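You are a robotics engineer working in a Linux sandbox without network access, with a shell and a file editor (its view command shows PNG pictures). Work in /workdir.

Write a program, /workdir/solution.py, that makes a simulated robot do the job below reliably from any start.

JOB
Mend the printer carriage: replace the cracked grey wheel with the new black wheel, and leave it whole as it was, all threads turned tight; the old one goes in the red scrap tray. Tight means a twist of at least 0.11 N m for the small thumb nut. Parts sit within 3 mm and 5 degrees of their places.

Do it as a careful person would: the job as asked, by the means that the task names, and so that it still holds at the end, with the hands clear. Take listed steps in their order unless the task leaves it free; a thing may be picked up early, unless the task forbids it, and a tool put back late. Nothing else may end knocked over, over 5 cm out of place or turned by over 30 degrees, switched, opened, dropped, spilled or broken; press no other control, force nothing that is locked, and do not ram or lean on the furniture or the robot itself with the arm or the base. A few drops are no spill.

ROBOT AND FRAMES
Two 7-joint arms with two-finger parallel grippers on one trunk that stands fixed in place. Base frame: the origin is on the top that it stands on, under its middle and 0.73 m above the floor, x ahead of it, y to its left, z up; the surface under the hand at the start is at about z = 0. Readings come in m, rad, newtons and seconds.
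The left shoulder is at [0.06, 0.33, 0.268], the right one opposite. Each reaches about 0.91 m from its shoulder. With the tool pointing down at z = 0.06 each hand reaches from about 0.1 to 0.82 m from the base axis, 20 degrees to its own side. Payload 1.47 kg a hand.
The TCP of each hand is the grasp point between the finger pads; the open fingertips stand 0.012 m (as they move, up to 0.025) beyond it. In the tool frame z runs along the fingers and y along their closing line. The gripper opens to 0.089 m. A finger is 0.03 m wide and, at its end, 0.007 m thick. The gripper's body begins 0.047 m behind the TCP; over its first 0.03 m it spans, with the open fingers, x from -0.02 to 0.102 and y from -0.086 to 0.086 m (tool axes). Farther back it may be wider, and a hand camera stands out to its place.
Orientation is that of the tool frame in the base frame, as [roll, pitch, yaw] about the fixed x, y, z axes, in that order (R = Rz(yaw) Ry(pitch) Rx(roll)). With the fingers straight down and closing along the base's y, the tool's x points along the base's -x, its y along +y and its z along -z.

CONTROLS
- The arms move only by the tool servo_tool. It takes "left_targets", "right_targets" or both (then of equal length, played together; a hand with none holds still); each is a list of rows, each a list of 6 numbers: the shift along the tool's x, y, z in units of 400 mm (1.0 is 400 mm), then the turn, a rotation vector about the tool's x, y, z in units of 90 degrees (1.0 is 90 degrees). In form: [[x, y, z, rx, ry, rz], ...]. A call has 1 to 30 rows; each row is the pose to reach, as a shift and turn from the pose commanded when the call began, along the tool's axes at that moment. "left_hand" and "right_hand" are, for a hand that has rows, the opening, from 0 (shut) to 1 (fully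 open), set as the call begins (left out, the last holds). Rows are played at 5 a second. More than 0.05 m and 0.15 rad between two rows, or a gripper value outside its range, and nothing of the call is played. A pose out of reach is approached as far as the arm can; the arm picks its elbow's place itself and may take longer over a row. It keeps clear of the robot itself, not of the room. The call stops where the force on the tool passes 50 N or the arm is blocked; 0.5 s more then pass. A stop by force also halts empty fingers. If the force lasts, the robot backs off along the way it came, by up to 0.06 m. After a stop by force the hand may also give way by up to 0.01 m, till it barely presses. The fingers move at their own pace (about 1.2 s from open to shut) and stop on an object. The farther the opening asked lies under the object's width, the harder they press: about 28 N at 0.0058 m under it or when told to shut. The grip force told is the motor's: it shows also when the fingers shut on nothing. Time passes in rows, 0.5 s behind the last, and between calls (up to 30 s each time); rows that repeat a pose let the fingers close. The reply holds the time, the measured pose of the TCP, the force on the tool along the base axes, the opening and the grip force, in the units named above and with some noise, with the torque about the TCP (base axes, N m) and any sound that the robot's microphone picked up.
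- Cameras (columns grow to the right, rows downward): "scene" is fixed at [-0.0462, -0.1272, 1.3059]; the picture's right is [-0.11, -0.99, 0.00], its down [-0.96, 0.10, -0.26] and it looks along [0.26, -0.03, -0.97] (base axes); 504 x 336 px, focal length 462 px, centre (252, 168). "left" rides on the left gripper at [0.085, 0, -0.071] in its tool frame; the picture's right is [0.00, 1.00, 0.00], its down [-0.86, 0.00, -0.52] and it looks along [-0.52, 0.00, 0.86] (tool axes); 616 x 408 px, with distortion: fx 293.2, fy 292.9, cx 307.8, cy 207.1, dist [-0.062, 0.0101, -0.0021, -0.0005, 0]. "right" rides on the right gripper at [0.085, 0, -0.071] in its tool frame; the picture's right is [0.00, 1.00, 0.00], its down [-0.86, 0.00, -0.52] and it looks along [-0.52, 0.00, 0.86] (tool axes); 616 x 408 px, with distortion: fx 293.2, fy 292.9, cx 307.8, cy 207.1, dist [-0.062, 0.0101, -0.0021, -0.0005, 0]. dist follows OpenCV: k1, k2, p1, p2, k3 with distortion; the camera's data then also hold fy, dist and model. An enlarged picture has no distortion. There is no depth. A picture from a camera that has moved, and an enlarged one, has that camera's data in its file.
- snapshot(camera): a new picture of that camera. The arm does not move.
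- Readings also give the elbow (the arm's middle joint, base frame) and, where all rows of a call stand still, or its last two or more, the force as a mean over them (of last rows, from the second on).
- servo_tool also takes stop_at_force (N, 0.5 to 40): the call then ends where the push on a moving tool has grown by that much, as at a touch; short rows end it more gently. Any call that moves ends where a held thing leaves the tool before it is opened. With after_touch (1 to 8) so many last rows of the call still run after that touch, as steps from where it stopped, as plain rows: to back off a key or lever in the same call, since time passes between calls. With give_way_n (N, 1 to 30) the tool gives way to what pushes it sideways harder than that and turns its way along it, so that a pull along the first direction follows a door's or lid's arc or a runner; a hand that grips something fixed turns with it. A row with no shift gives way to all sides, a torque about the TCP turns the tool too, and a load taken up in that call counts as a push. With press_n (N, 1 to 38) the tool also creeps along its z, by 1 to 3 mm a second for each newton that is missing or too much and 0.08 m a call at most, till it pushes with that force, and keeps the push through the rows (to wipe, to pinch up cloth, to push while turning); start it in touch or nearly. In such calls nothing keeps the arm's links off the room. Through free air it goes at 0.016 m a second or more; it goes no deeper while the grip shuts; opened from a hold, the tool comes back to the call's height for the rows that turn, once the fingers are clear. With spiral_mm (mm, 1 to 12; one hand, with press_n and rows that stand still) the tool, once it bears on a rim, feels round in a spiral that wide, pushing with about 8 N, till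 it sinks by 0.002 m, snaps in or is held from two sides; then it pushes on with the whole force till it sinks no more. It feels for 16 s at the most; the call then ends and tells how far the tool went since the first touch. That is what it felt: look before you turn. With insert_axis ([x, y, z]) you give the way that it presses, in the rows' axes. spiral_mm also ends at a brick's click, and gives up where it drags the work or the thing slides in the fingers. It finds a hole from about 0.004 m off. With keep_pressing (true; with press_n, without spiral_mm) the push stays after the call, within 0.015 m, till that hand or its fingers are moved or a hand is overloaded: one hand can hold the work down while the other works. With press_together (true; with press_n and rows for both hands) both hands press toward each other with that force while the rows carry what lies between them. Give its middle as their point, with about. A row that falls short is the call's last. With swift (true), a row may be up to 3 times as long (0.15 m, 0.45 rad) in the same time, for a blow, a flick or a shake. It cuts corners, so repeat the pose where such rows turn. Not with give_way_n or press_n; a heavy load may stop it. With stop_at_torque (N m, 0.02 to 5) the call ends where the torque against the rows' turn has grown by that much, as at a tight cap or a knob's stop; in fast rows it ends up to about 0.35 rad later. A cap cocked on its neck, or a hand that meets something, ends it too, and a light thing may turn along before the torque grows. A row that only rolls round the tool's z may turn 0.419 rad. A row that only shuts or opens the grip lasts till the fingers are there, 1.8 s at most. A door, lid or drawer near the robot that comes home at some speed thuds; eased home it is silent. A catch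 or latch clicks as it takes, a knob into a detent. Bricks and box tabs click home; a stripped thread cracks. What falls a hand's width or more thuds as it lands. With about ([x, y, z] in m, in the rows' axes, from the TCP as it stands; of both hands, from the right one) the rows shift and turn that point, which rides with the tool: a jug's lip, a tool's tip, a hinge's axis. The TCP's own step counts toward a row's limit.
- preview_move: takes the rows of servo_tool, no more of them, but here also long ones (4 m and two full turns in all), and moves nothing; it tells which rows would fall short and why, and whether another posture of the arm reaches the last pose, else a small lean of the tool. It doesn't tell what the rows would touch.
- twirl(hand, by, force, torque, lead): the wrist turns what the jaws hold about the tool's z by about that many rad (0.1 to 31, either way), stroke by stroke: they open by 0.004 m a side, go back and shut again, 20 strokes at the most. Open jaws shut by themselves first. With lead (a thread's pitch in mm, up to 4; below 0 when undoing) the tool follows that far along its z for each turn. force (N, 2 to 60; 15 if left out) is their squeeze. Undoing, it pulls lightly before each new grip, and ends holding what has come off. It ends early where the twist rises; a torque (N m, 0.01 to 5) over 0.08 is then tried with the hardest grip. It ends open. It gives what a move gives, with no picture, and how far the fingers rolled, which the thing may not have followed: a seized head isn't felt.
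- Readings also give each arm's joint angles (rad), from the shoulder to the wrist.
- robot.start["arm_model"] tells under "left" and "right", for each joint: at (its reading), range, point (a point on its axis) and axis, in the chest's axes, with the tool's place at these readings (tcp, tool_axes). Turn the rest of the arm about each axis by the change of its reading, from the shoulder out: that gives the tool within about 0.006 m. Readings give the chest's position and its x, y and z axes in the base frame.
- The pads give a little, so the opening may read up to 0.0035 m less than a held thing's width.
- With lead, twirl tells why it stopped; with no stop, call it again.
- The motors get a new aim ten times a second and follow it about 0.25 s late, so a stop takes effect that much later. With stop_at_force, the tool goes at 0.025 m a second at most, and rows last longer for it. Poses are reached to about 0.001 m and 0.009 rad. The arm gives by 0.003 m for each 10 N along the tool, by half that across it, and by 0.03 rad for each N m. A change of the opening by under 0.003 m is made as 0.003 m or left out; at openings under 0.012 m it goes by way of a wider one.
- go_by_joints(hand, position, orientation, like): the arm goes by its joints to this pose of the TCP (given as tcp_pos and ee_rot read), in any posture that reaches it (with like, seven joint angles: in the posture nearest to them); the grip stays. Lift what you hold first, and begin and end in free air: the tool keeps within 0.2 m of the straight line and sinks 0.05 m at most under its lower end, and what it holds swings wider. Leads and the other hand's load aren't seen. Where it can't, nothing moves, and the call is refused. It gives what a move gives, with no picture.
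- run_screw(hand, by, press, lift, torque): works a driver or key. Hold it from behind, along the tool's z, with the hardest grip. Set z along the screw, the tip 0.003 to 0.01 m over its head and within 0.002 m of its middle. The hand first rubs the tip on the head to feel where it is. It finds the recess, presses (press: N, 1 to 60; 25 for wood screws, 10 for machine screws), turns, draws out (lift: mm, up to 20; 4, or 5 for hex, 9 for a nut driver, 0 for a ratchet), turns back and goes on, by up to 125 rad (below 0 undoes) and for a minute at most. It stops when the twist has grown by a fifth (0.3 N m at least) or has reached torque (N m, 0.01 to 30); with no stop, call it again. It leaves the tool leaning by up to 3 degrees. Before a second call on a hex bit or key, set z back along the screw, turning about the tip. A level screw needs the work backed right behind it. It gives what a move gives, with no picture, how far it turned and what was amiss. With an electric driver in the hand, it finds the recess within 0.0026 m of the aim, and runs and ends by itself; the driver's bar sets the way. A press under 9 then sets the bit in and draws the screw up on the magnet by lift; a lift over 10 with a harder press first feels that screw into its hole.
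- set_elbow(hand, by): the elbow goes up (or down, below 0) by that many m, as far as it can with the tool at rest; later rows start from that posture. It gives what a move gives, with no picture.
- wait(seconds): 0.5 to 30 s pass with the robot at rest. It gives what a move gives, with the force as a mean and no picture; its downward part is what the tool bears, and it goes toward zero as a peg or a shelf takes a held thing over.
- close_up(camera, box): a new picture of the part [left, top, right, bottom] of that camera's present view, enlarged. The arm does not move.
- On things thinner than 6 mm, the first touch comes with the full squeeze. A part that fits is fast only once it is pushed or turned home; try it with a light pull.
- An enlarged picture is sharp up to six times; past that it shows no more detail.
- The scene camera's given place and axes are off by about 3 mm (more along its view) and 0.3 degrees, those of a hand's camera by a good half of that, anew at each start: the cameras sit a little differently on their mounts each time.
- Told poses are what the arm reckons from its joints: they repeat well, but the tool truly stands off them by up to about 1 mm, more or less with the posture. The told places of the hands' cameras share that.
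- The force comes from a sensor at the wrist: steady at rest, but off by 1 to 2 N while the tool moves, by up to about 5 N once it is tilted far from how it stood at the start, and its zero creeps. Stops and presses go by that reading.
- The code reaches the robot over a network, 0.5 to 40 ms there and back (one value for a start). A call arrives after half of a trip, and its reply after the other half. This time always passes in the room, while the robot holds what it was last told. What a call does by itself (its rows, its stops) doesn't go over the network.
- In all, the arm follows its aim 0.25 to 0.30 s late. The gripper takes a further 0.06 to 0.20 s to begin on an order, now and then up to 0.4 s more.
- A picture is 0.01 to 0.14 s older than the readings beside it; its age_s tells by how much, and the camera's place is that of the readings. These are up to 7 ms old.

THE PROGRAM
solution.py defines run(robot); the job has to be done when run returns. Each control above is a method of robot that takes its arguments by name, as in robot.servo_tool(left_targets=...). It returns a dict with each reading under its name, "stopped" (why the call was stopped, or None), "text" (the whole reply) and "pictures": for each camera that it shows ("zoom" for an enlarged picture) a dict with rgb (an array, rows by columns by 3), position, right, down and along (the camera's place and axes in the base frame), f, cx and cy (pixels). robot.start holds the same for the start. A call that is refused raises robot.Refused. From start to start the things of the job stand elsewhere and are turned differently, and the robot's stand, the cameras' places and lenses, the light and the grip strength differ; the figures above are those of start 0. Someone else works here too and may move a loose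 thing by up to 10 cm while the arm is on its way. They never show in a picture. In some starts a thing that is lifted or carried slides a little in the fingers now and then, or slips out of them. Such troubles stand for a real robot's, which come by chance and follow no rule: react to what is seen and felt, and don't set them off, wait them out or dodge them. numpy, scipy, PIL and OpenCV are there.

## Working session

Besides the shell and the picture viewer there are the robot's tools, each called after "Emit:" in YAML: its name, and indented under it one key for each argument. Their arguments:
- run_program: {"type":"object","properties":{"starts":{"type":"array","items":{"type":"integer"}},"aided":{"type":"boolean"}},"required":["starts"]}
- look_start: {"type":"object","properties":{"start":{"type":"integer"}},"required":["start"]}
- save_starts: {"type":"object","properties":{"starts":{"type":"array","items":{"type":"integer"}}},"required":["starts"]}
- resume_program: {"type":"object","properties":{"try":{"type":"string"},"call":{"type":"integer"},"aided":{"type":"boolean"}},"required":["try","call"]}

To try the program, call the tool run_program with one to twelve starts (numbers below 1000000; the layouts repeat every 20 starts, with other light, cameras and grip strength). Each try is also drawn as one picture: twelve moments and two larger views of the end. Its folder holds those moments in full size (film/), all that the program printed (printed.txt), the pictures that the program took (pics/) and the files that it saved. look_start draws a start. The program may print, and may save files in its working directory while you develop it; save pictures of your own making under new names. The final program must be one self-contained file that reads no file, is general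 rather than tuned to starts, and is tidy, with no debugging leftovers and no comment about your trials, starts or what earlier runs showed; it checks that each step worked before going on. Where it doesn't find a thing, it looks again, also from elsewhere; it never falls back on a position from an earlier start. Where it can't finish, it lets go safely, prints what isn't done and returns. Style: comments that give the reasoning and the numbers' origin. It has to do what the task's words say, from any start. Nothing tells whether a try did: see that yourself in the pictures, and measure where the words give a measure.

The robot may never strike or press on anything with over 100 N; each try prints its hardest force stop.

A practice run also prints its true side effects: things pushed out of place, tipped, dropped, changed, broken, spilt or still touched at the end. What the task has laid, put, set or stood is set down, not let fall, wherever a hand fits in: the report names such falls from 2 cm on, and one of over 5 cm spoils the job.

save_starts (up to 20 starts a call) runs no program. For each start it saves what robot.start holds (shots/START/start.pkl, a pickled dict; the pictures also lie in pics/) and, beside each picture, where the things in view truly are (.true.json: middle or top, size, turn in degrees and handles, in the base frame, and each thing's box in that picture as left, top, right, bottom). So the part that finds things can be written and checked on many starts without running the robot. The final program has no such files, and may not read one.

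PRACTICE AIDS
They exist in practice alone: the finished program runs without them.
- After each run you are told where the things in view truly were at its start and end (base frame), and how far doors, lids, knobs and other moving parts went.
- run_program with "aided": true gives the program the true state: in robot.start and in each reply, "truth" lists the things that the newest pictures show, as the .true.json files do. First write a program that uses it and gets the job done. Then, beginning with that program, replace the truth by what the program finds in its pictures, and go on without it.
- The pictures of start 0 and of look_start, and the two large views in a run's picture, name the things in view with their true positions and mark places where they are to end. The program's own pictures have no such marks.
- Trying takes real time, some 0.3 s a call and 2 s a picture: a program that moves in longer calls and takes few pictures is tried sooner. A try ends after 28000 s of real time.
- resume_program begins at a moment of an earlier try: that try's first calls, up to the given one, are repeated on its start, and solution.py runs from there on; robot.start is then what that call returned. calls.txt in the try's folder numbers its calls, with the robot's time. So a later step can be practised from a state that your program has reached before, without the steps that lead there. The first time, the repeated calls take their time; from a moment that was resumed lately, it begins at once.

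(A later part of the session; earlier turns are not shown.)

View /workdir/pics/scenes0.png

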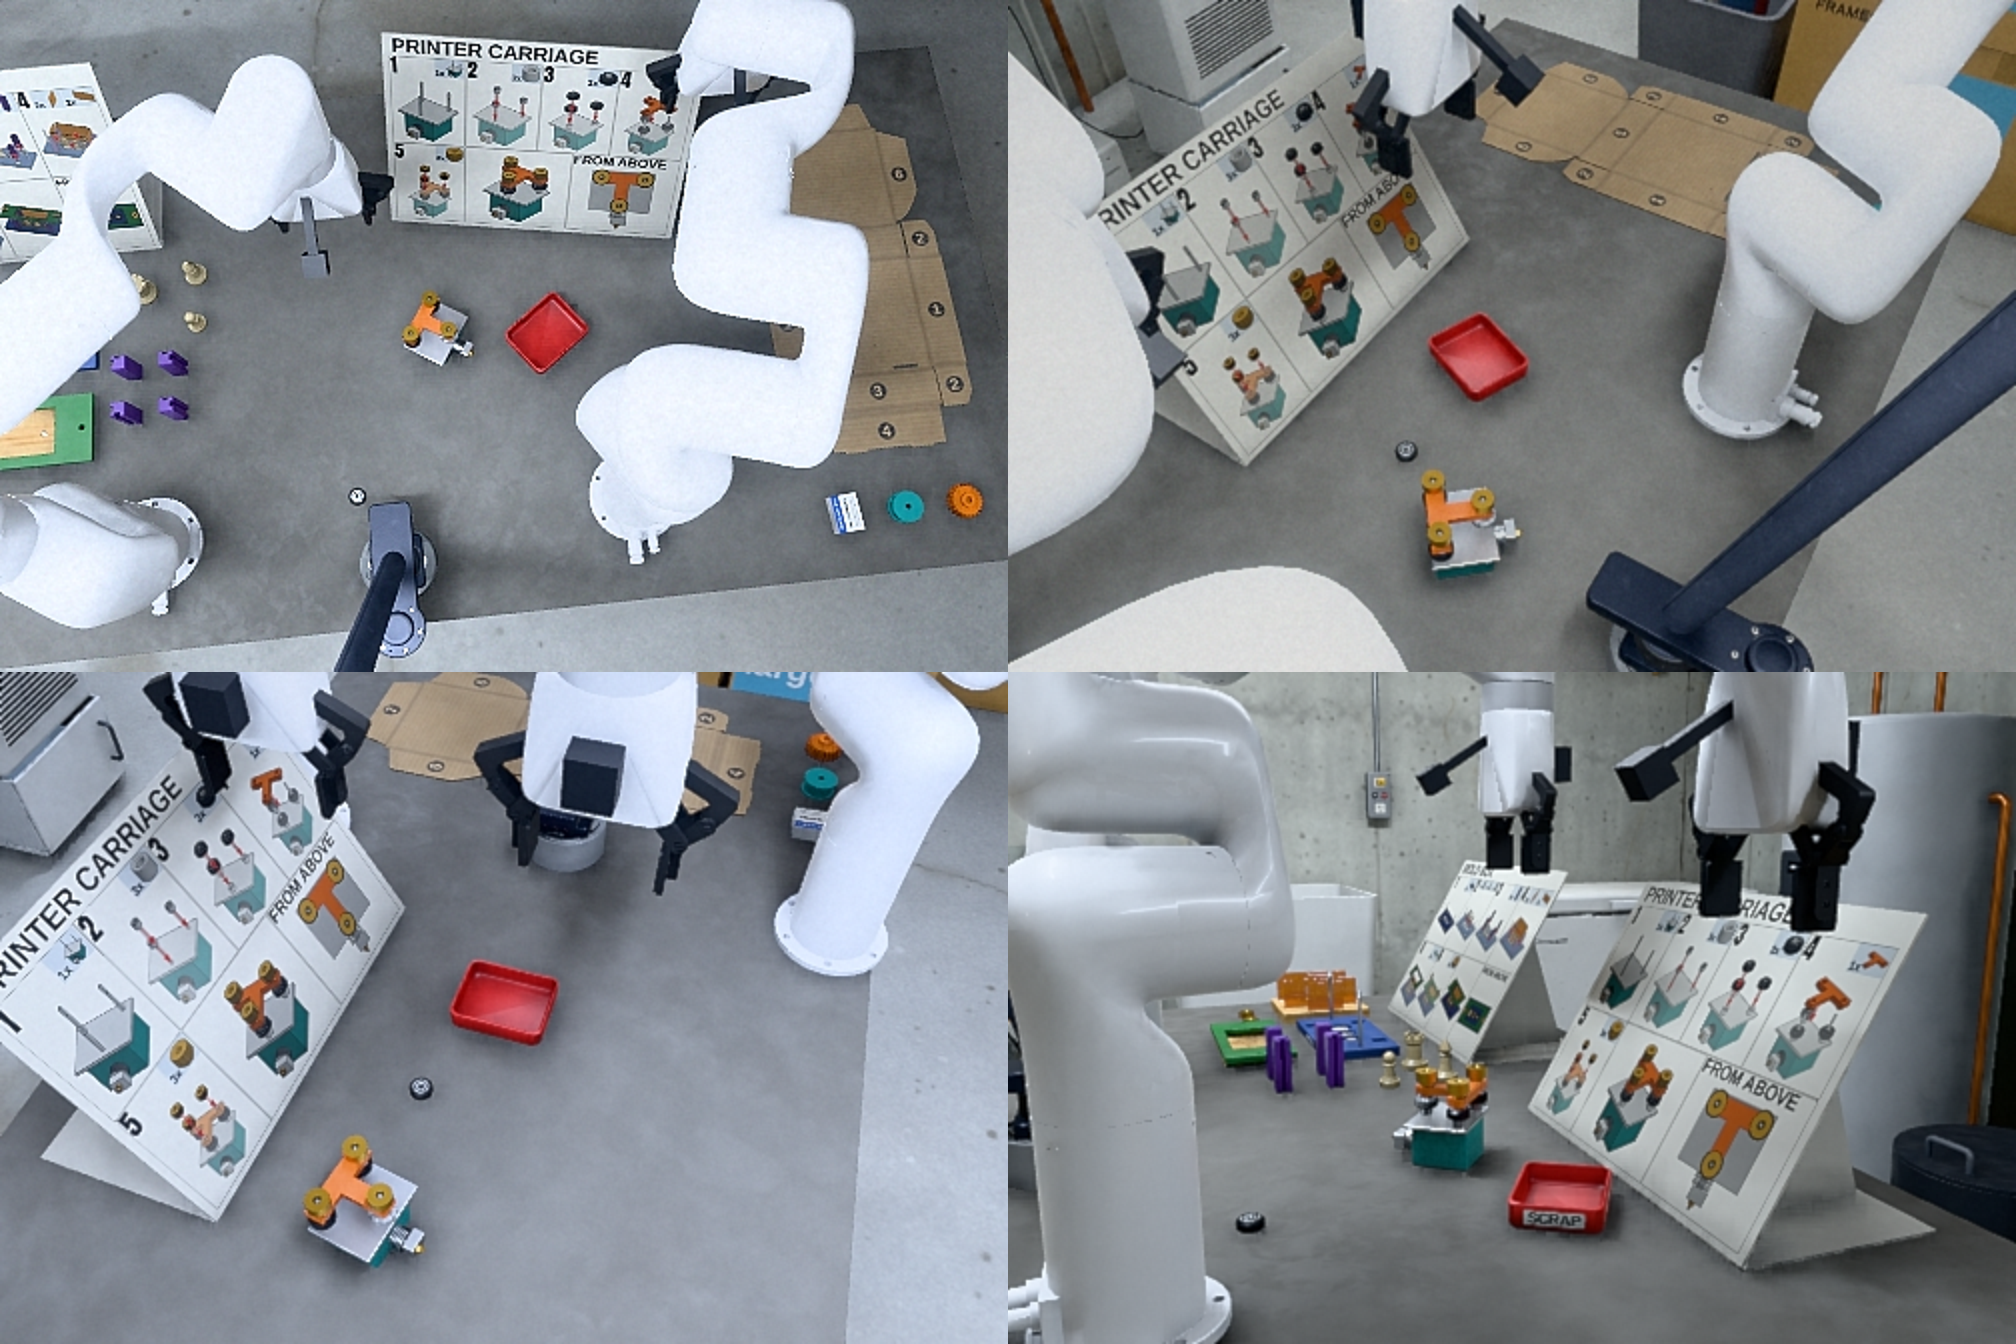

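View /workdir/pics/scenes1.png

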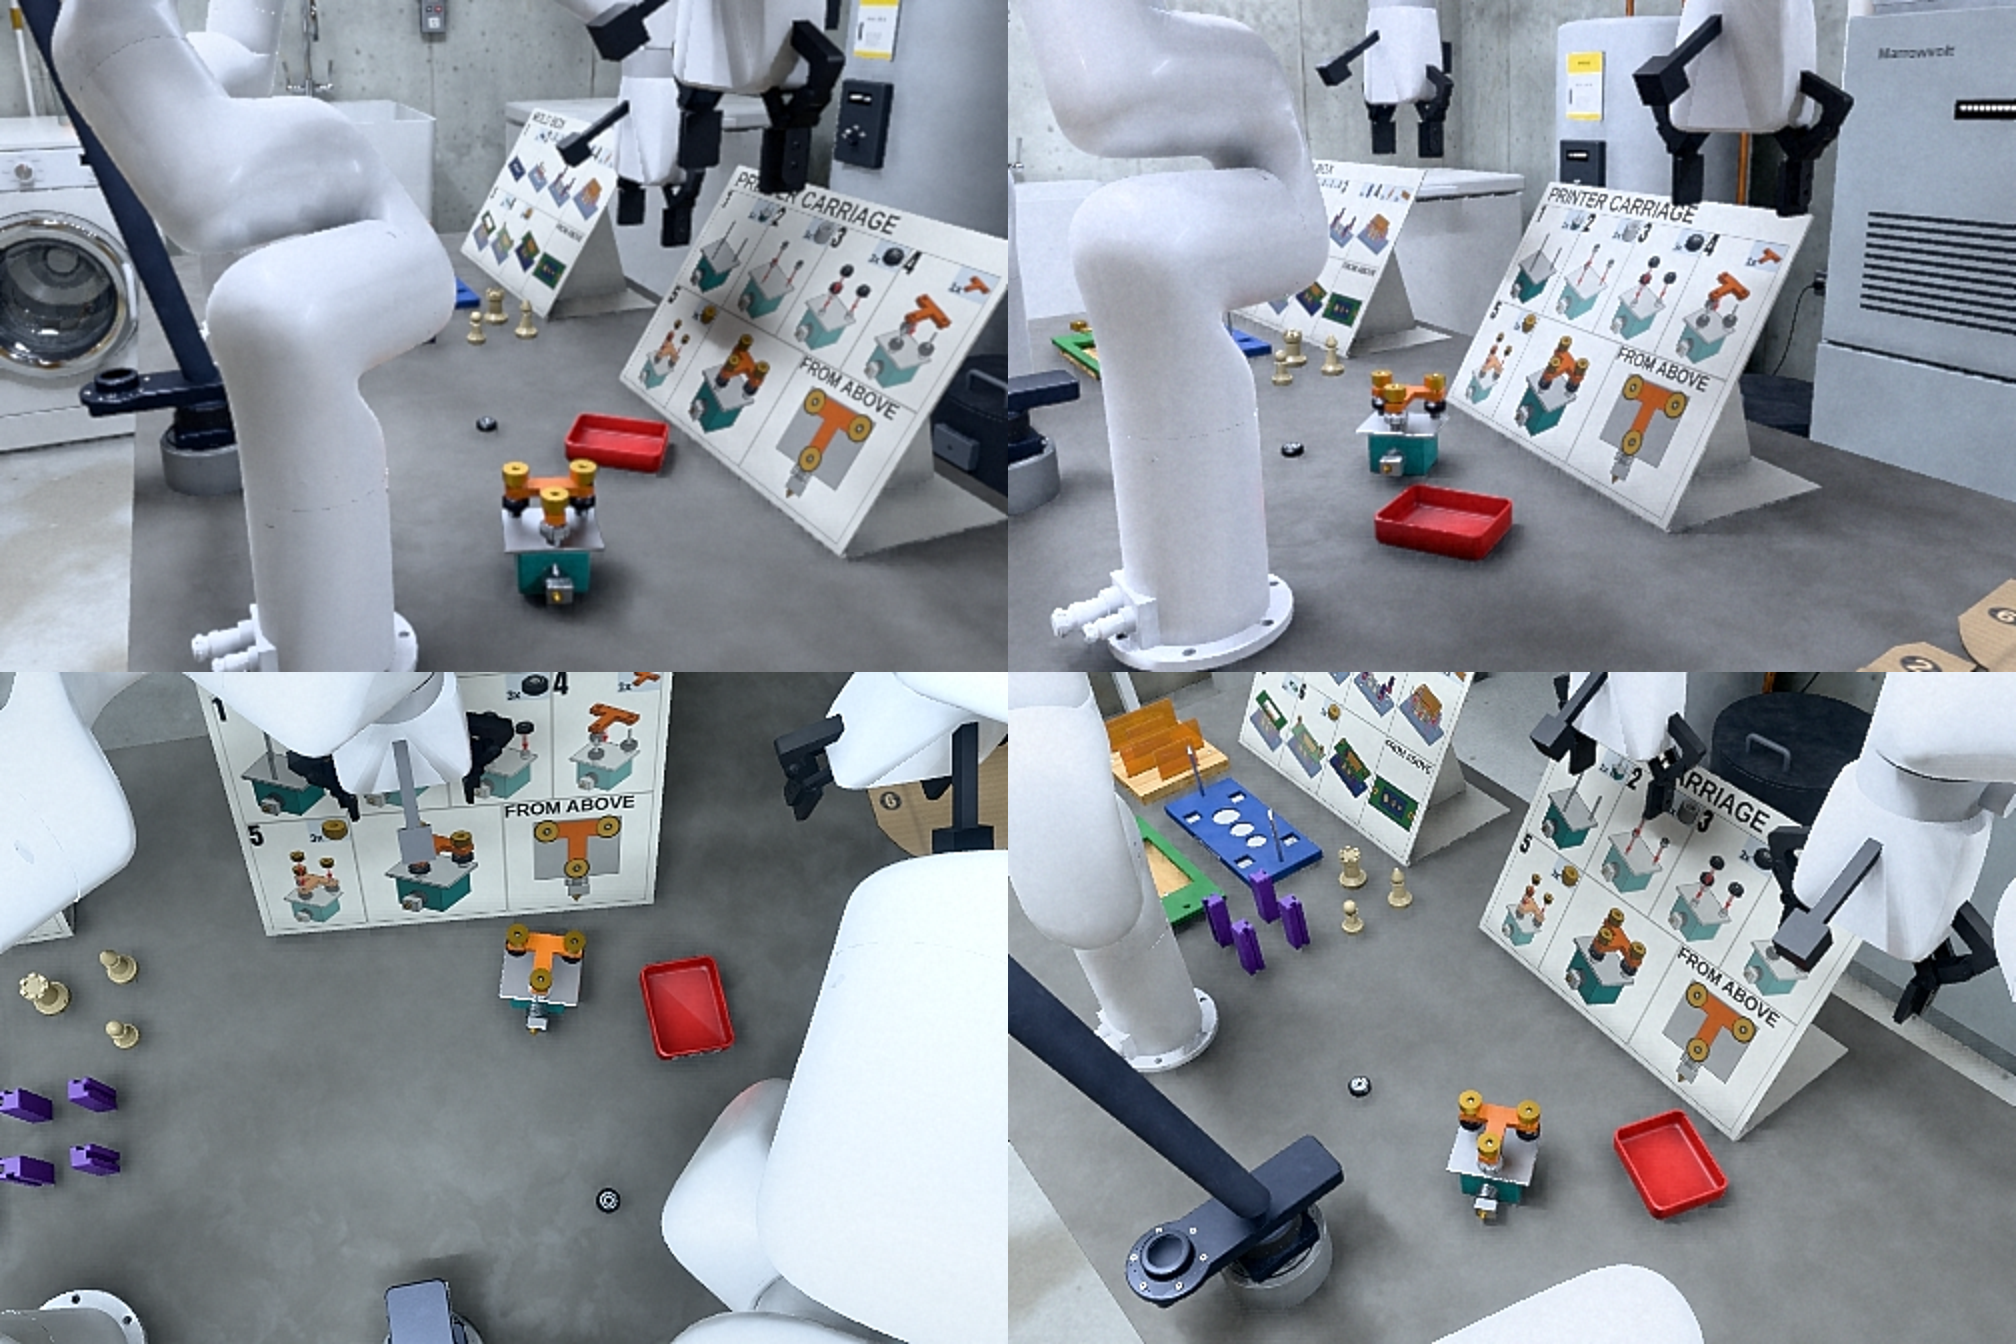

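View /workdir/pics/scenes2.png

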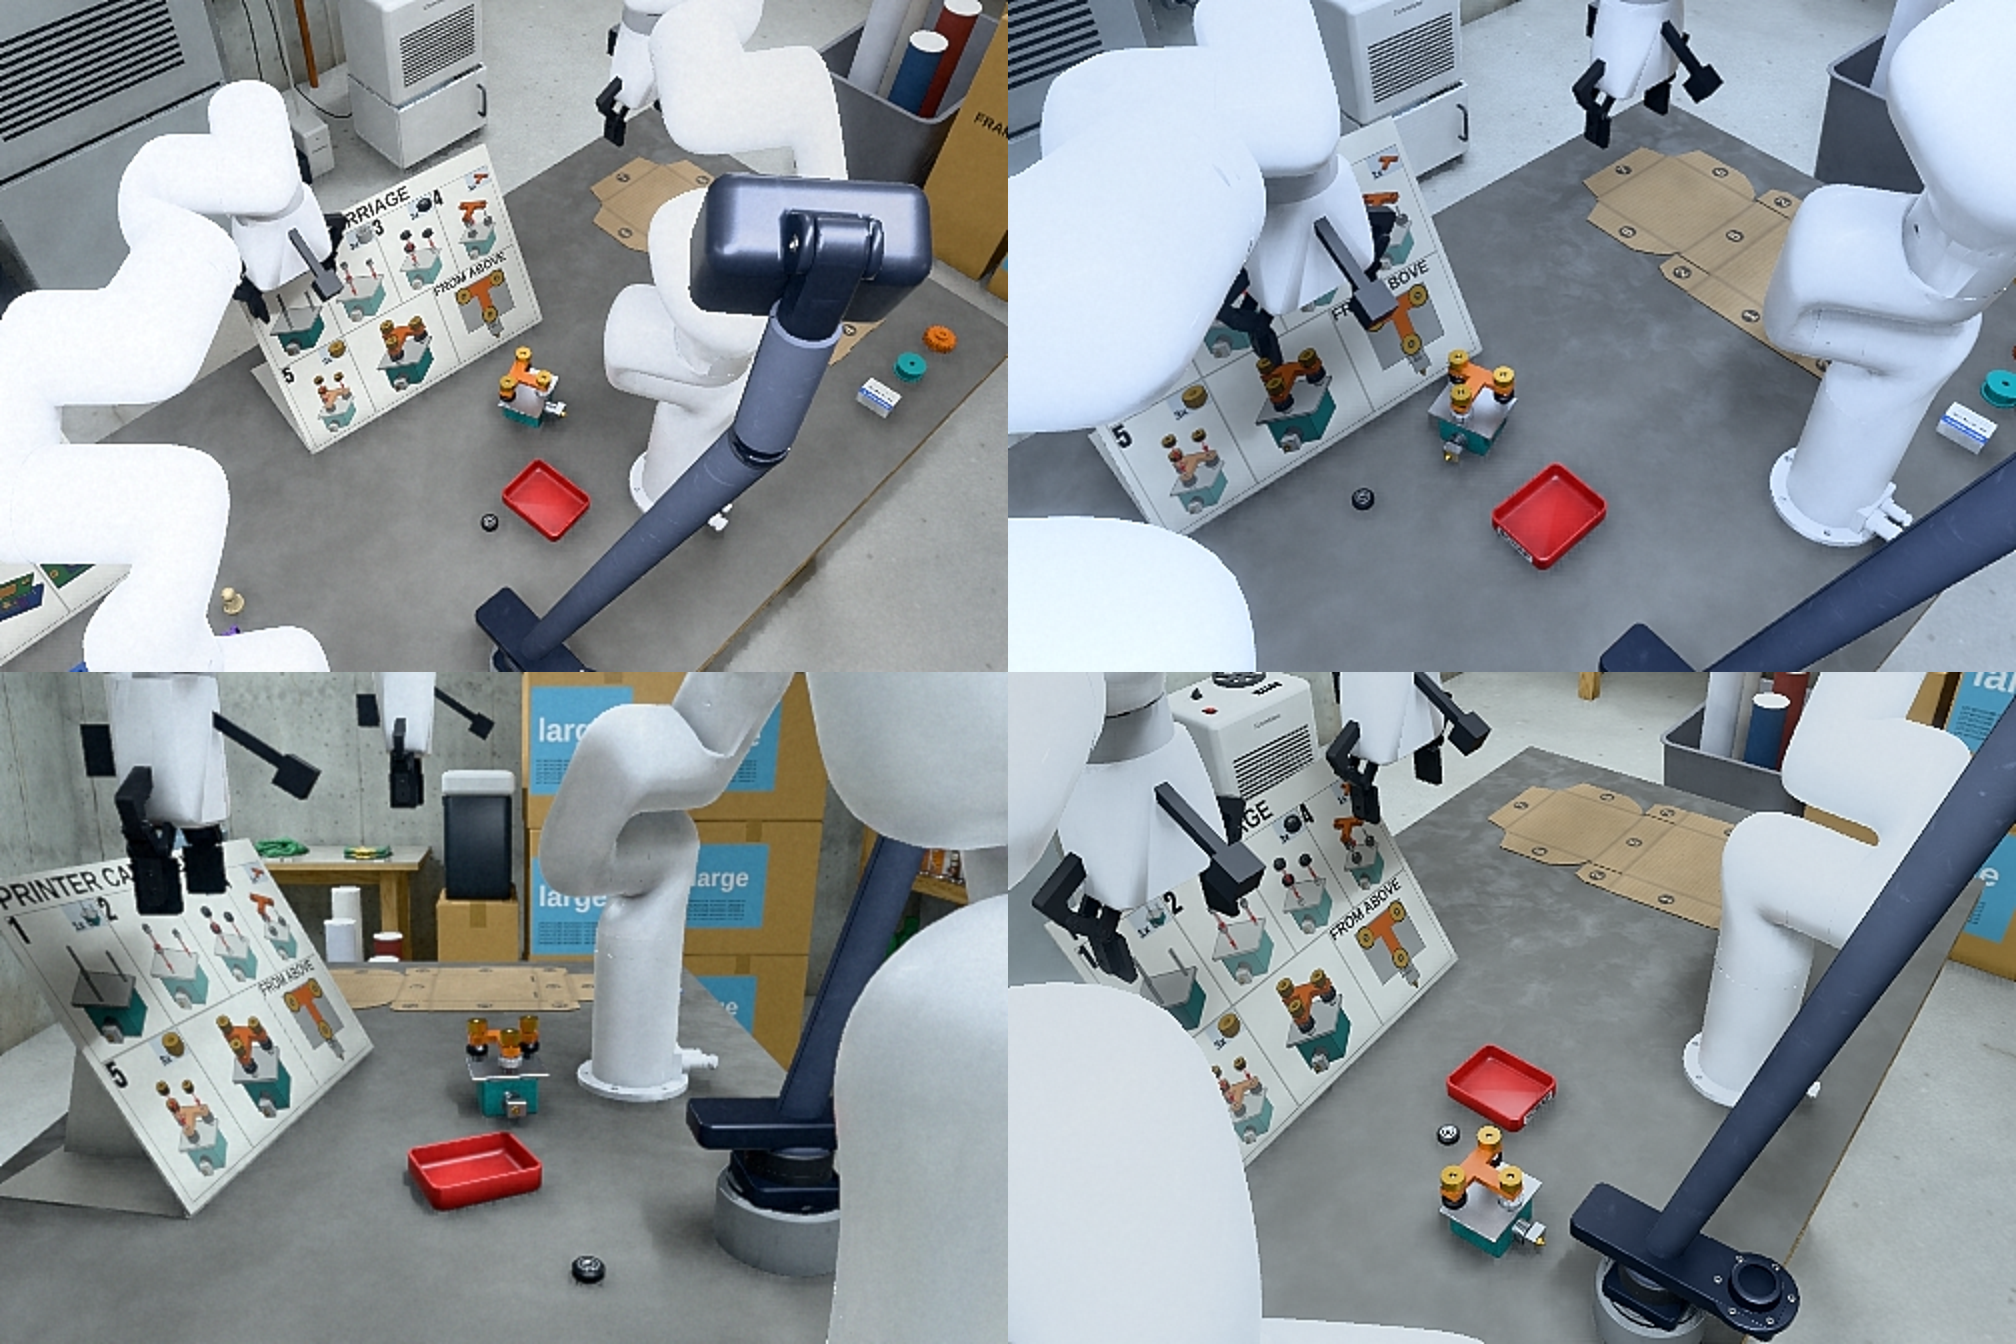

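View /workdir/pics/scenes3.png

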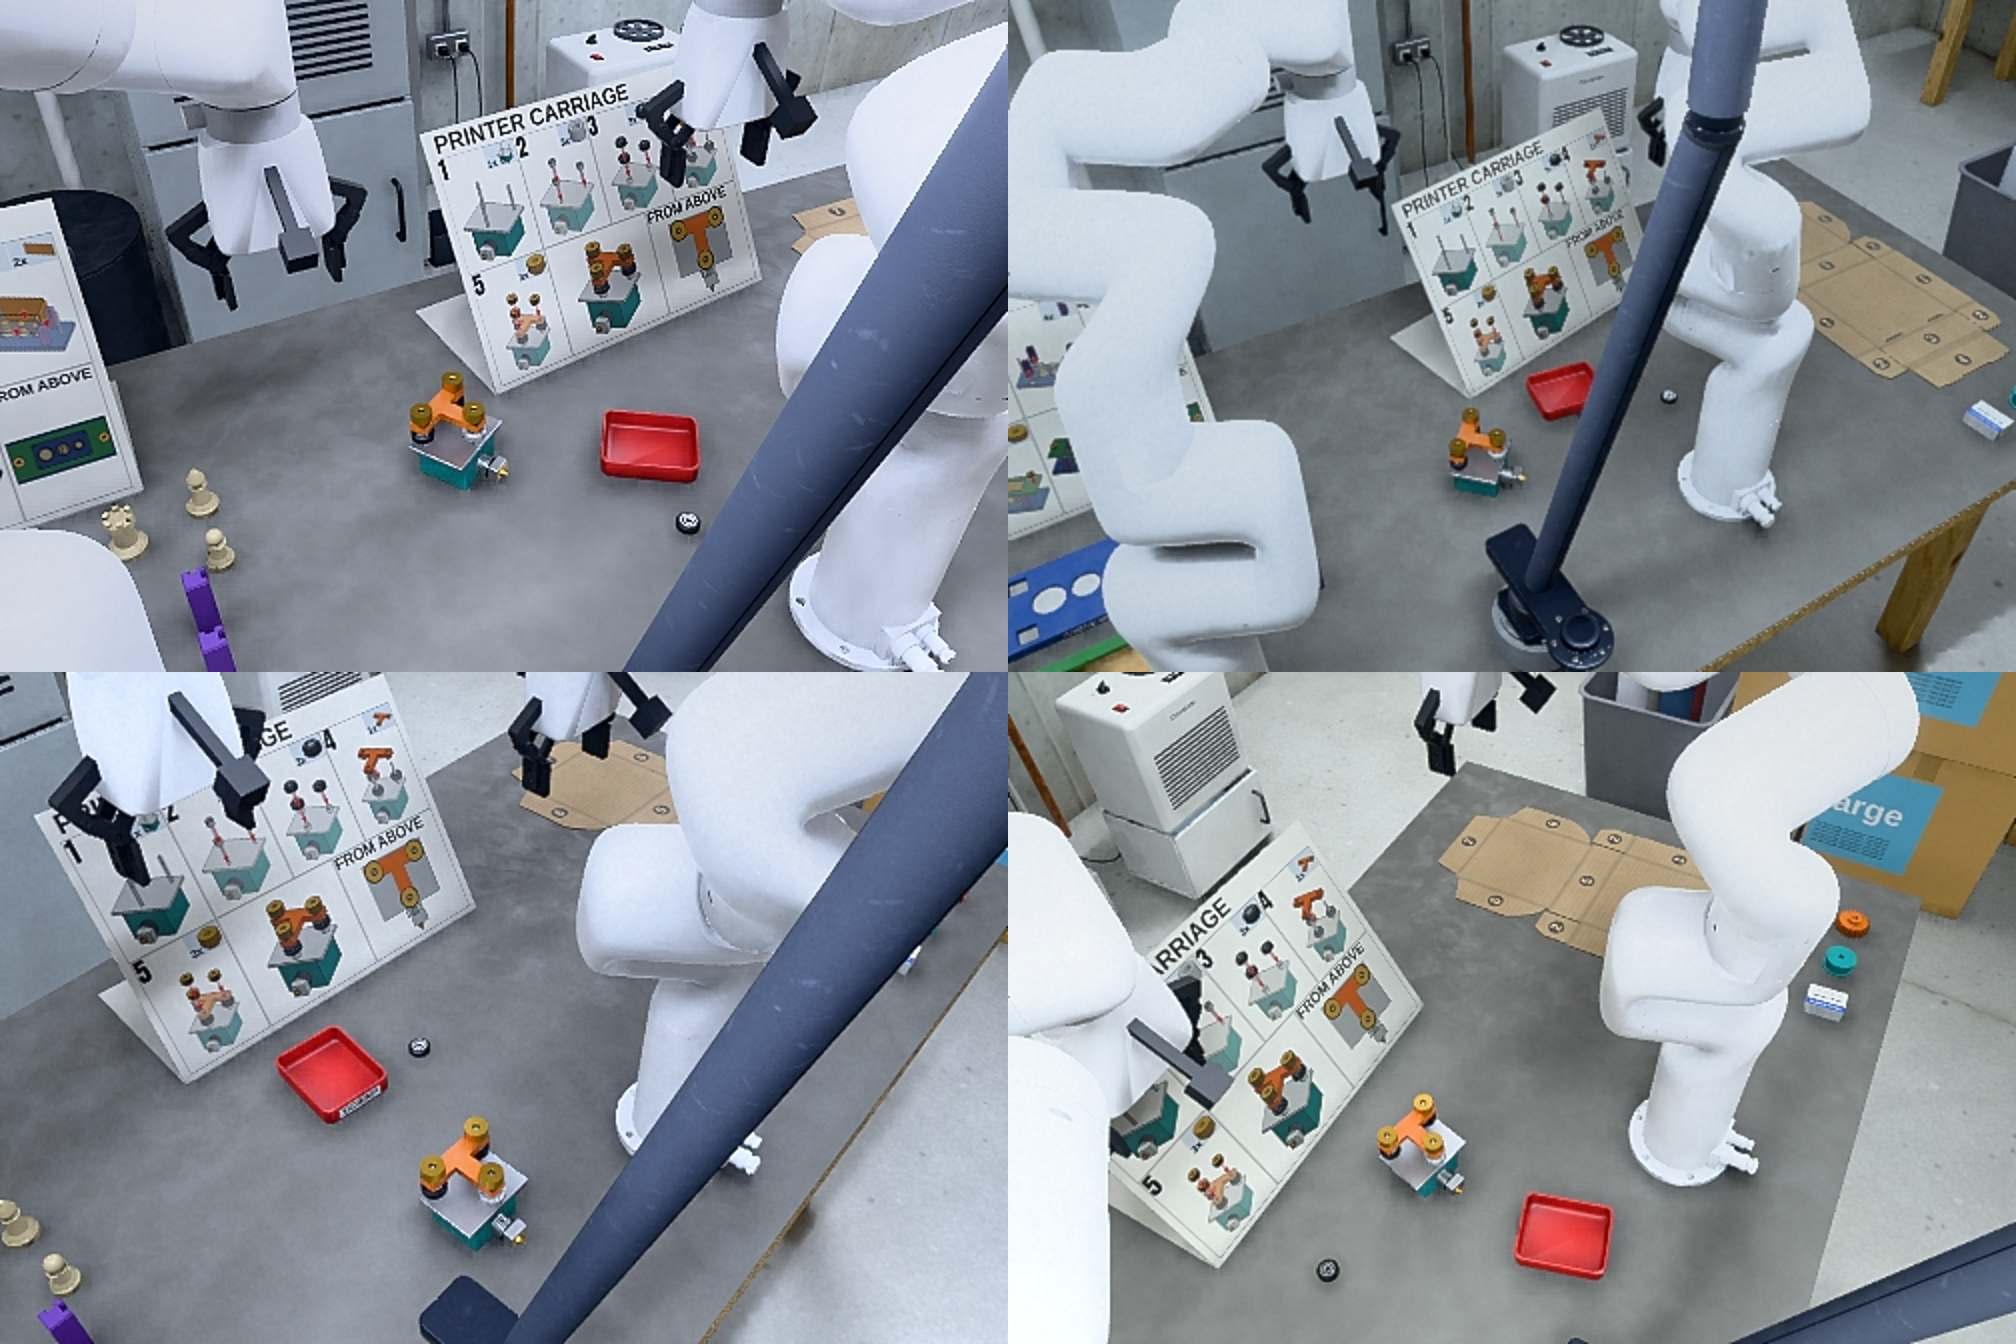

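View /workdir/pics/scenes4.png

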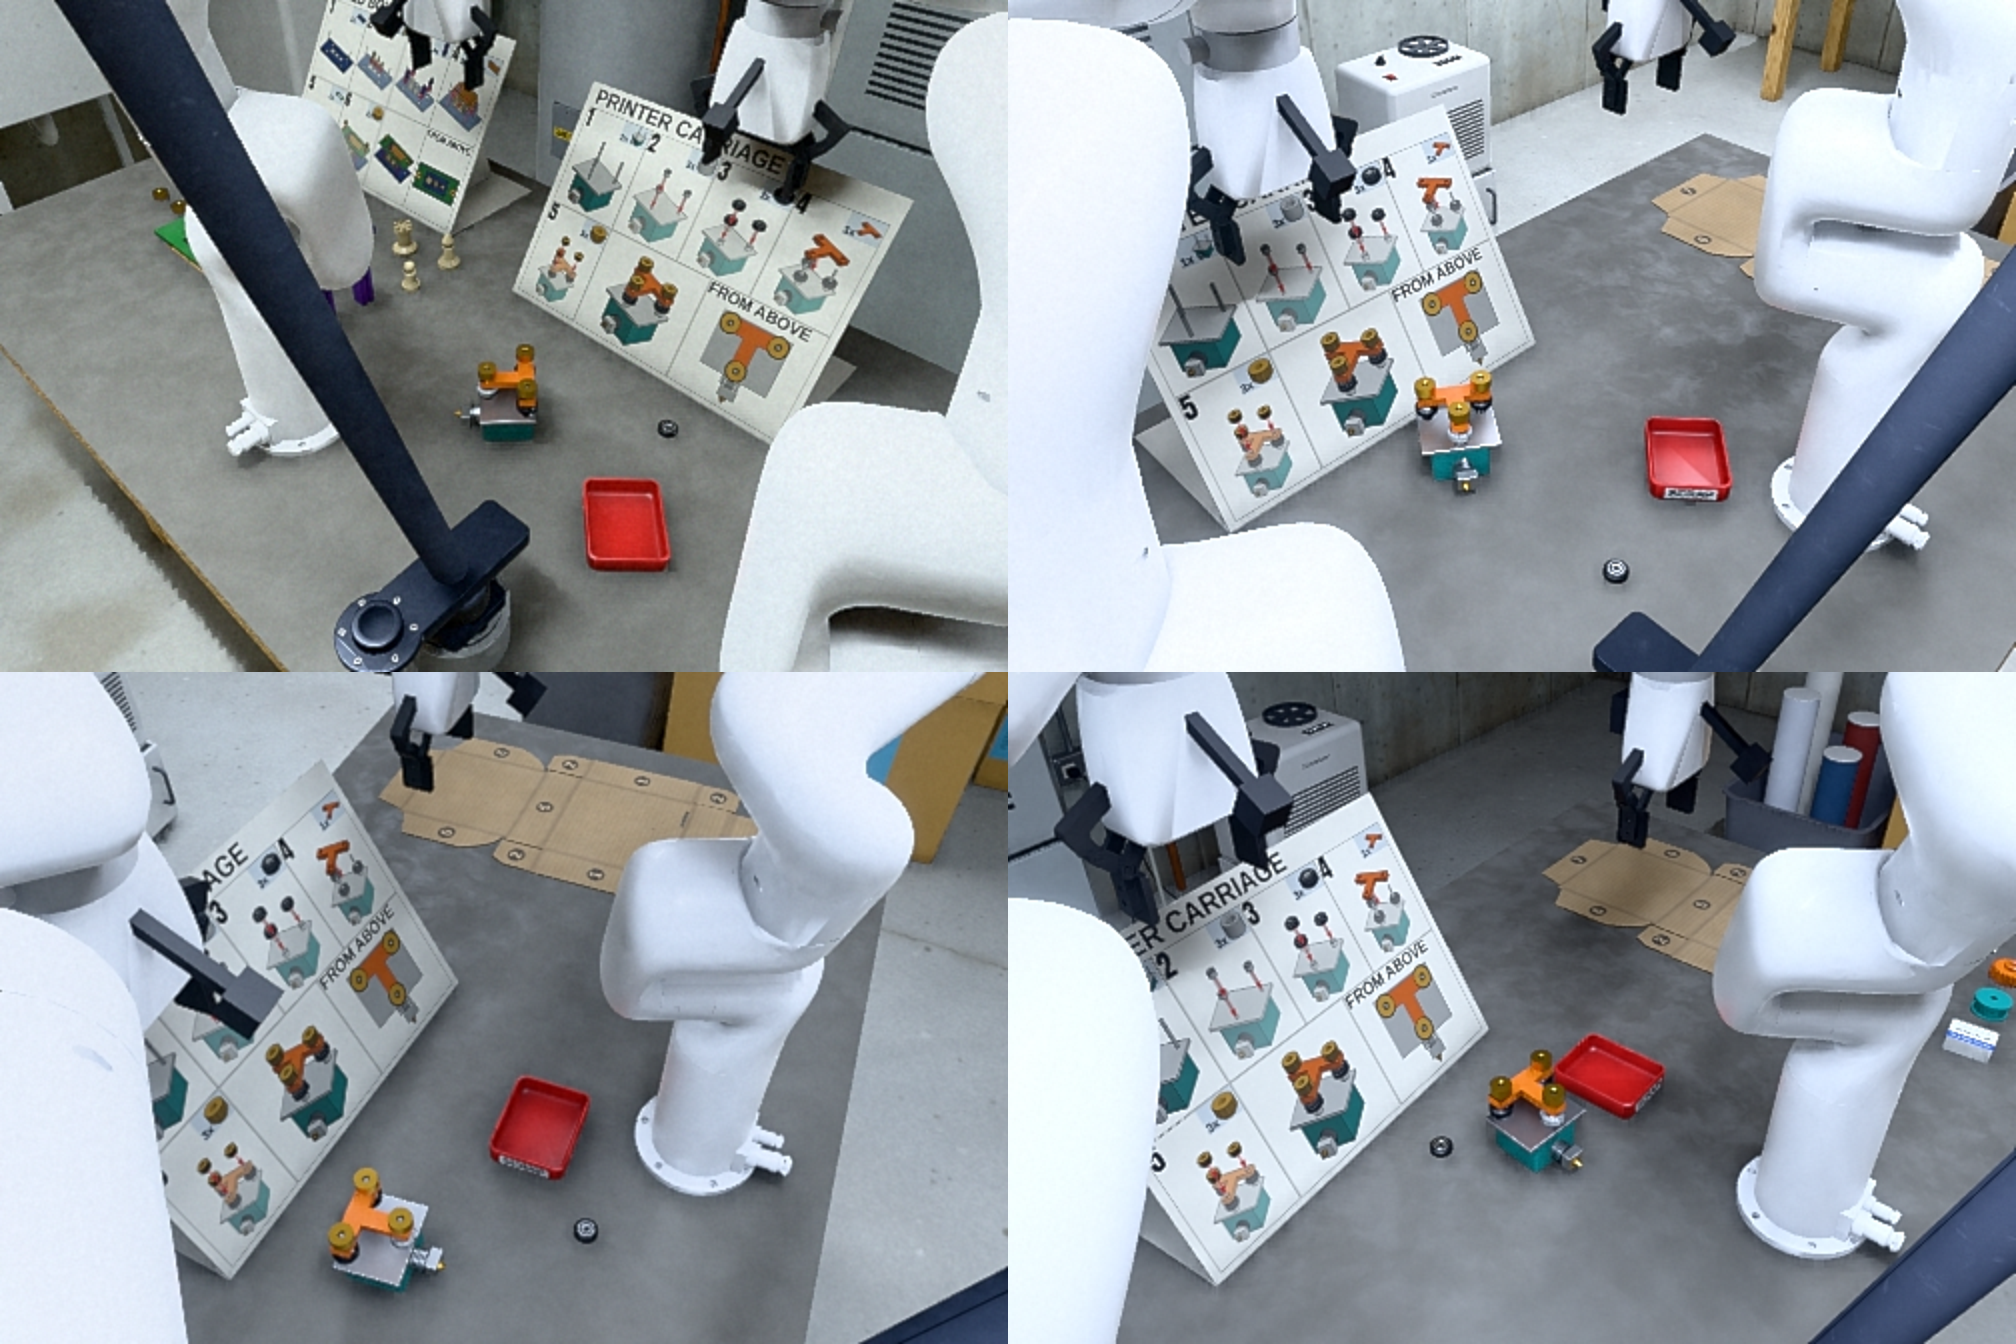

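```bash
mkdir -p /workdir/dev; cd /workdir; cat > dev/xlib.py <<'EOF'
import numpy as np, pickle, time
from scipy.spatial.transform import Rotation as Rot
def pose(r,h):
    return np.array(r[h+'_tcp_pos'],float), Rot.from_euler('xyz',r[h+'_ee_rot']).as_matrix()
def down(yaw,tilt=0.0):
    # yaw: direction of tool x (camera side) in base; tilt>0: tool z leans toward tool x
    R=Rot.from_euler('z',yaw).as_matrix()@np.diag([1.,-1.,-1.])
    return R@Rot.from_euler('y',tilt).as_matrix()
class B:
    def __init__(s,robot):
        s.robot=robot; s.r=robot.start; s.n=0
    def call(s,name,**k):
        t=time.time()
        r=getattr(s.robot,name)(**k); s.n+=1
        if 'left_tcp_pos' in r or 'right_tcp_pos' in r: s.r={**s.r,**r}
        s.last=r
        s.dt=time.time()-t
        return r
    def rows(s,h,p,R,step=0.04,astep=0.14,n=None):
        p0,R0=pose(s.r,h)
        d=R0.T@(np.array(p)-p0); w=Rot.from_matrix(R0.T@R).as_rotvec()
        n=n or max(1,int(np.ceil(max(np.linalg.norm(d)/step,np.linalg.norm(w)/astep))))
        return [list(map(float,np.r_[d/0.4,w/(np.pi/2)]*(i+1)/n)) for i in range(n)]
    def move(s,h,p,R,grip=None,step=0.04,astep=0.14,**k):
        while True:
            rows=s.rows(h,p,R,step,astep)
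            a={h+'_targets':rows[:30]}
            if grip is not None: a[h+'_hand']=grip
            r=s.call('servo_tool',**a,**k)
            if len(rows)<=30 or r['stopped']: return r
def truth(r,name):
    t=r['truth']
    if isinstance(t,dict): t=t['things']
    return [x for x in t if x['name']==name]
EOF
cat > dev/e1.py <<'EOF'
def run(robot):
    b=B(robot)
    print([k for k in robot.start])
    c=np.array(truth(robot.start,'print head')[0]['centre'])
    r=b.move('left',[0.3,0.05,0.30],down(np.pi))
    print(b.dt,r['text'],list(r),list(r.get('pictures',{})))
    r=b.move('left',[c[0],c[1],0.16],down(np.pi))
    print(b.dt,r['text'])
    r=b.call('snapshot',camera='left'); print(b.dt,r['text'],list(r))
    r=b.call('close_up',camera='left',box=[200,80,420,260]); print(b.dt,r['text'],{k:(v if k!='rgb' else v.shape) for k,v in r['pictures']['zoom'].items()})
    r=b.move('left',[c[0]+0.01,c[1]+0.01,0.12],down(np.pi))
    r=b.call('snapshot',camera='left')
    for yaw in (150,90,30,-30):
        y=np.radians(yaw)
        u=np.array([np.cos(y),np.sin(y),0])
        r=b.move('left',np.r_[c[:2],0.15]+0.06*u,down(y))
        r=b.move('left',np.r_[c[:2],0.04]+0.085*u,down(y,-0.25) if yaw>60 else down(y)) if yaw>60 else r
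        print(yaw,b.dt,r['text'])
        r=b.call('snapshot',camera='left')
        r=b.move('left',np.r_[c[:2],0.15]+0.06*u,down(y))
        if yaw==90: break
    r=b.call('preview_move',left_targets=[[0,0,0,0,0,1],[0,0,0,0,0,2],[2,0,0,0,0,2]]); print(b.dt,r)
    r=b.call('wait',seconds=0.5); print(b.dt,r['text'])
    r=b.call('snapshot',camera='scene')
EOF
cat dev/xlib.py dev/e1.py > solution.py
```

```text
(no output)
```

Emit:
run_program:
  starts: [0]
  aided: true

```text
start 0: the program ran to its end; ended at 15 s after 17 calls; force stops 0; side effects: none; picture: runs/002_start0/film.png
truly, at the start (base frame, m): print head middle [0.306, -0.086, 0.044], turned -32.0 degrees; black wheel middle [0.097, 0.053, 0.005], turned -124.0 degrees; black wheel middle [0.3, -0.044, 0.059], turned -32.0 degrees; black wheel middle [0.347, -0.073, 0.059], turned -32.0 degrees; back plate middle [0.312, -0.077, 0.07], turned -32.0 degrees; small thumb nut middle [0.3, -0.095, 0.084], turned -32.0 degrees; small thumb nut middle [0.3, -0.044, 0.084], turned -32.0 degrees; small thumb nut middle [0.347, -0.073, 0.084], turned -32.0 degrees; cracked grey wheel middle [0.3, -0.095, 0.059], turned -32.0 degrees; red scrap tray top [0.302, -0.234, 0.004], turned 37.0 degrees; leaflet middle [0.562, -0.246, 0.133], turned -100.0 degrees; brown flat box left lid wing middle [0.506, -0.598, 0.002], turned to 0.0 degrees (shut 90.0, open 0.0); brown flat box left back ear middle [0.395, -0.588, 0.002], turned to 0.0 degrees (shut 90.0, open 0.0); resin pawn middle [0.37, 0.27, 0.022], turned 180.0 degrees; resin bishop middle [0.445, 0.27, 0.028], turned 180.0 degrees; corner post middle [0.305, 0.295, 0.035], turned -90.0 degrees
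truly, at the end (base frame, m): print head middle [0.306, -0.086, 0.044], turned -32.0 degrees; black wheel middle [0.097, 0.053, 0.005], turned -124.0 degrees; spacer middle [0.3, -0.044, 0.05], turned -32.0 degrees; black wheel middle [0.3, -0.044, 0.059], turned -32.0 degrees; spacer middle [0.347, -0.073, 0.05], turned -32.0 degrees; black wheel middle [0.347, -0.073, 0.059], turned -32.0 degrees; back plate middle [0.312, -0.077, 0.07], turned -32.0 degrees; small thumb nut middle [0.3, -0.095, 0.084], turned -32.0 degrees; small thumb nut middle [0.3, -0.044, 0.084], turned -32.0 degrees; small thumb nut middle [0.347, -0.073, 0.084], turned -32.0 degrees; cracked grey wheel middle [0.3, -0.095, 0.059], turned -32.0 degrees; red scrap tray top [0.302, -0.234, 0.004], turned 37.0 degrees; red scrap tray middle [0.302, -0.234, 0.012], turned 37.0 degrees; leaflet middle [0.562, -0.246, 0.133], turned -100.0 degrees; resin pawn middle [0.37, 0.27, 0.022], turned 180.0 degrees; corner post middle [0.305, 0.295, 0.035], turned -90.0 degrees
truly, parts that move: brown flat box left lid wing turns from 90 (shut) to 0 (open) degrees: 0 at the start, 0 to 0 on the way, 0 at the end; brown flat box left back ear turns from 90 (shut) to 0 (open) degrees: 0 at the start, 0 to 0 on the way, 0 at the end
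0.064]}, {'name': 'spacer', 'centre': [0.347, -0.073, 0.05], 'size': [0.012, 0.012, 0.008], 'yaw': -32.0, 'tilt': 0, 'foot_top_z': [0.046, 0.054]}, {'name': 'black wheel', 'centre': [0.347, -0.073, 0.059], 'size': [0.024, 0.024, 0.01], 'yaw': -32.0, 'tilt': 0, 'foot_top_z': [0.054, 0.064]}, {'name': 'back plate', 'centre': [0.312, -0.077, 0.07], 'size': [0.074, 0.06, 0.012], 'yaw': -32.0, 'tilt': 0, 'foot_top_z': [0.064, 0.076]}, {'name': 'small thumb nut', 'centre': [0.3, -0.095, 0.084], 'size': [0.022, 0.022, 0.014], 'yaw': -32.0, 'tilt': 0, 'foot_top_z': [0.077, 0.091]}, {'name': 'small thumb nut', 'centre': [0.3, -0.044, 0.084], 'size': [0.022, 0.022, 0.014], 'yaw': -32.0, 'tilt': 0, 'foot_top_z': [0.077, 0.091]}, {'name': 'small thumb nut', 'centre': [0.347, -0.073, 0.084], 'size': [0.022, 0.022, 0.014], 'yaw': -32.0, 'tilt': 0, 'foot_top_z': [0.077, 0.091]}, {'name': 'cracked grey wheel', 'centre': [0.3, -0.095, 0.059], 'size': [0.024, 0.024, 0.01], 'yaw': -32.0, 'tilt': 0, 'foot_top_z': [0.054, 0.064]}, {'name': 'red scrap tray', 'top': [0.302, -0.234, 0.004], 'size': [0.074, 0.094], 'yaw': 37.0}, {'name': 'red scrap tray', 'centre': [0.302, -0.234, 0.012], 'size': [0.08, 0.1, 0.024], 'yaw': 37.0, 'tilt': 0, 'foot_top_z': [0.0, 0.024]}, {'name': 'leaflet', 'centre': [0.562, -0.246, 0.133], 'size': [0.42, 0.193, 0.265], 'yaw': -100.0, 'tilt': 0, 'foot_top_z': [0.0, 0.265]}, {'name': 'resin pawn', 'centre': [0.37, 0.27, 0.022], 'size': [0.026, 0.026, 0.045], 'yaw': 180.0, 'tilt': 0, 'foot_top_z': [0.0, 0.045]}, {'name': 'corner post', 'centre': [0.305, 0.295, 0.035], 'size': [0.02, 0.02, 0.069], 'yaw': -90.0, 'tilt': 0, 'foot_top_z': [0.0, 0.069]}], 'pictures': {}}
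0.5030958652496338 clock: 14.7
left_tcp_pos: [0.3061, -0.0255, 0.1492]
left_ee_rot: [3.142, 0.004, 1.574]
left_wrist_force: [0.0, 0.3, -0.1]
left_mean force: [-0.1, 0.27, -0.14]
left_torque: [-0.04, 0.01, -0.01]
left_width: 0.0889
left_grasp_force: 0.0
left_joint angles: [2.621, -0.874, -1.445, 2.234, -0.934, 1.243, -3.058]
left_elbow: [0.2769, 0.3951, 0.4609]
right_tcp_pos: [0.4947, -0.4355, 0.3152]
right_ee_rot: [-3.141, 0.0, -3.141]
right_wrist_force: [0.0, 0.3, -0.1]
right_mean force: [0.05, 0.05, 0.04]
right_torque: [-0.04, 0.0, 0.0]
right_width: 0.0889
right_grasp_force: 0.1
right_joint angles: [-0.998, -0.148, 0.707, 1.911, 0.098, 1.344, 2.822]
right_elbow: [0.0869, -0.309, 0.5643]
chest position: [0.0001, -0.0, 0.2678]
chest axes: [[1.0, 0.0, 0.0], [0.0, 1.0, 0.0], [0.0, 0.0, 1.0]]
```

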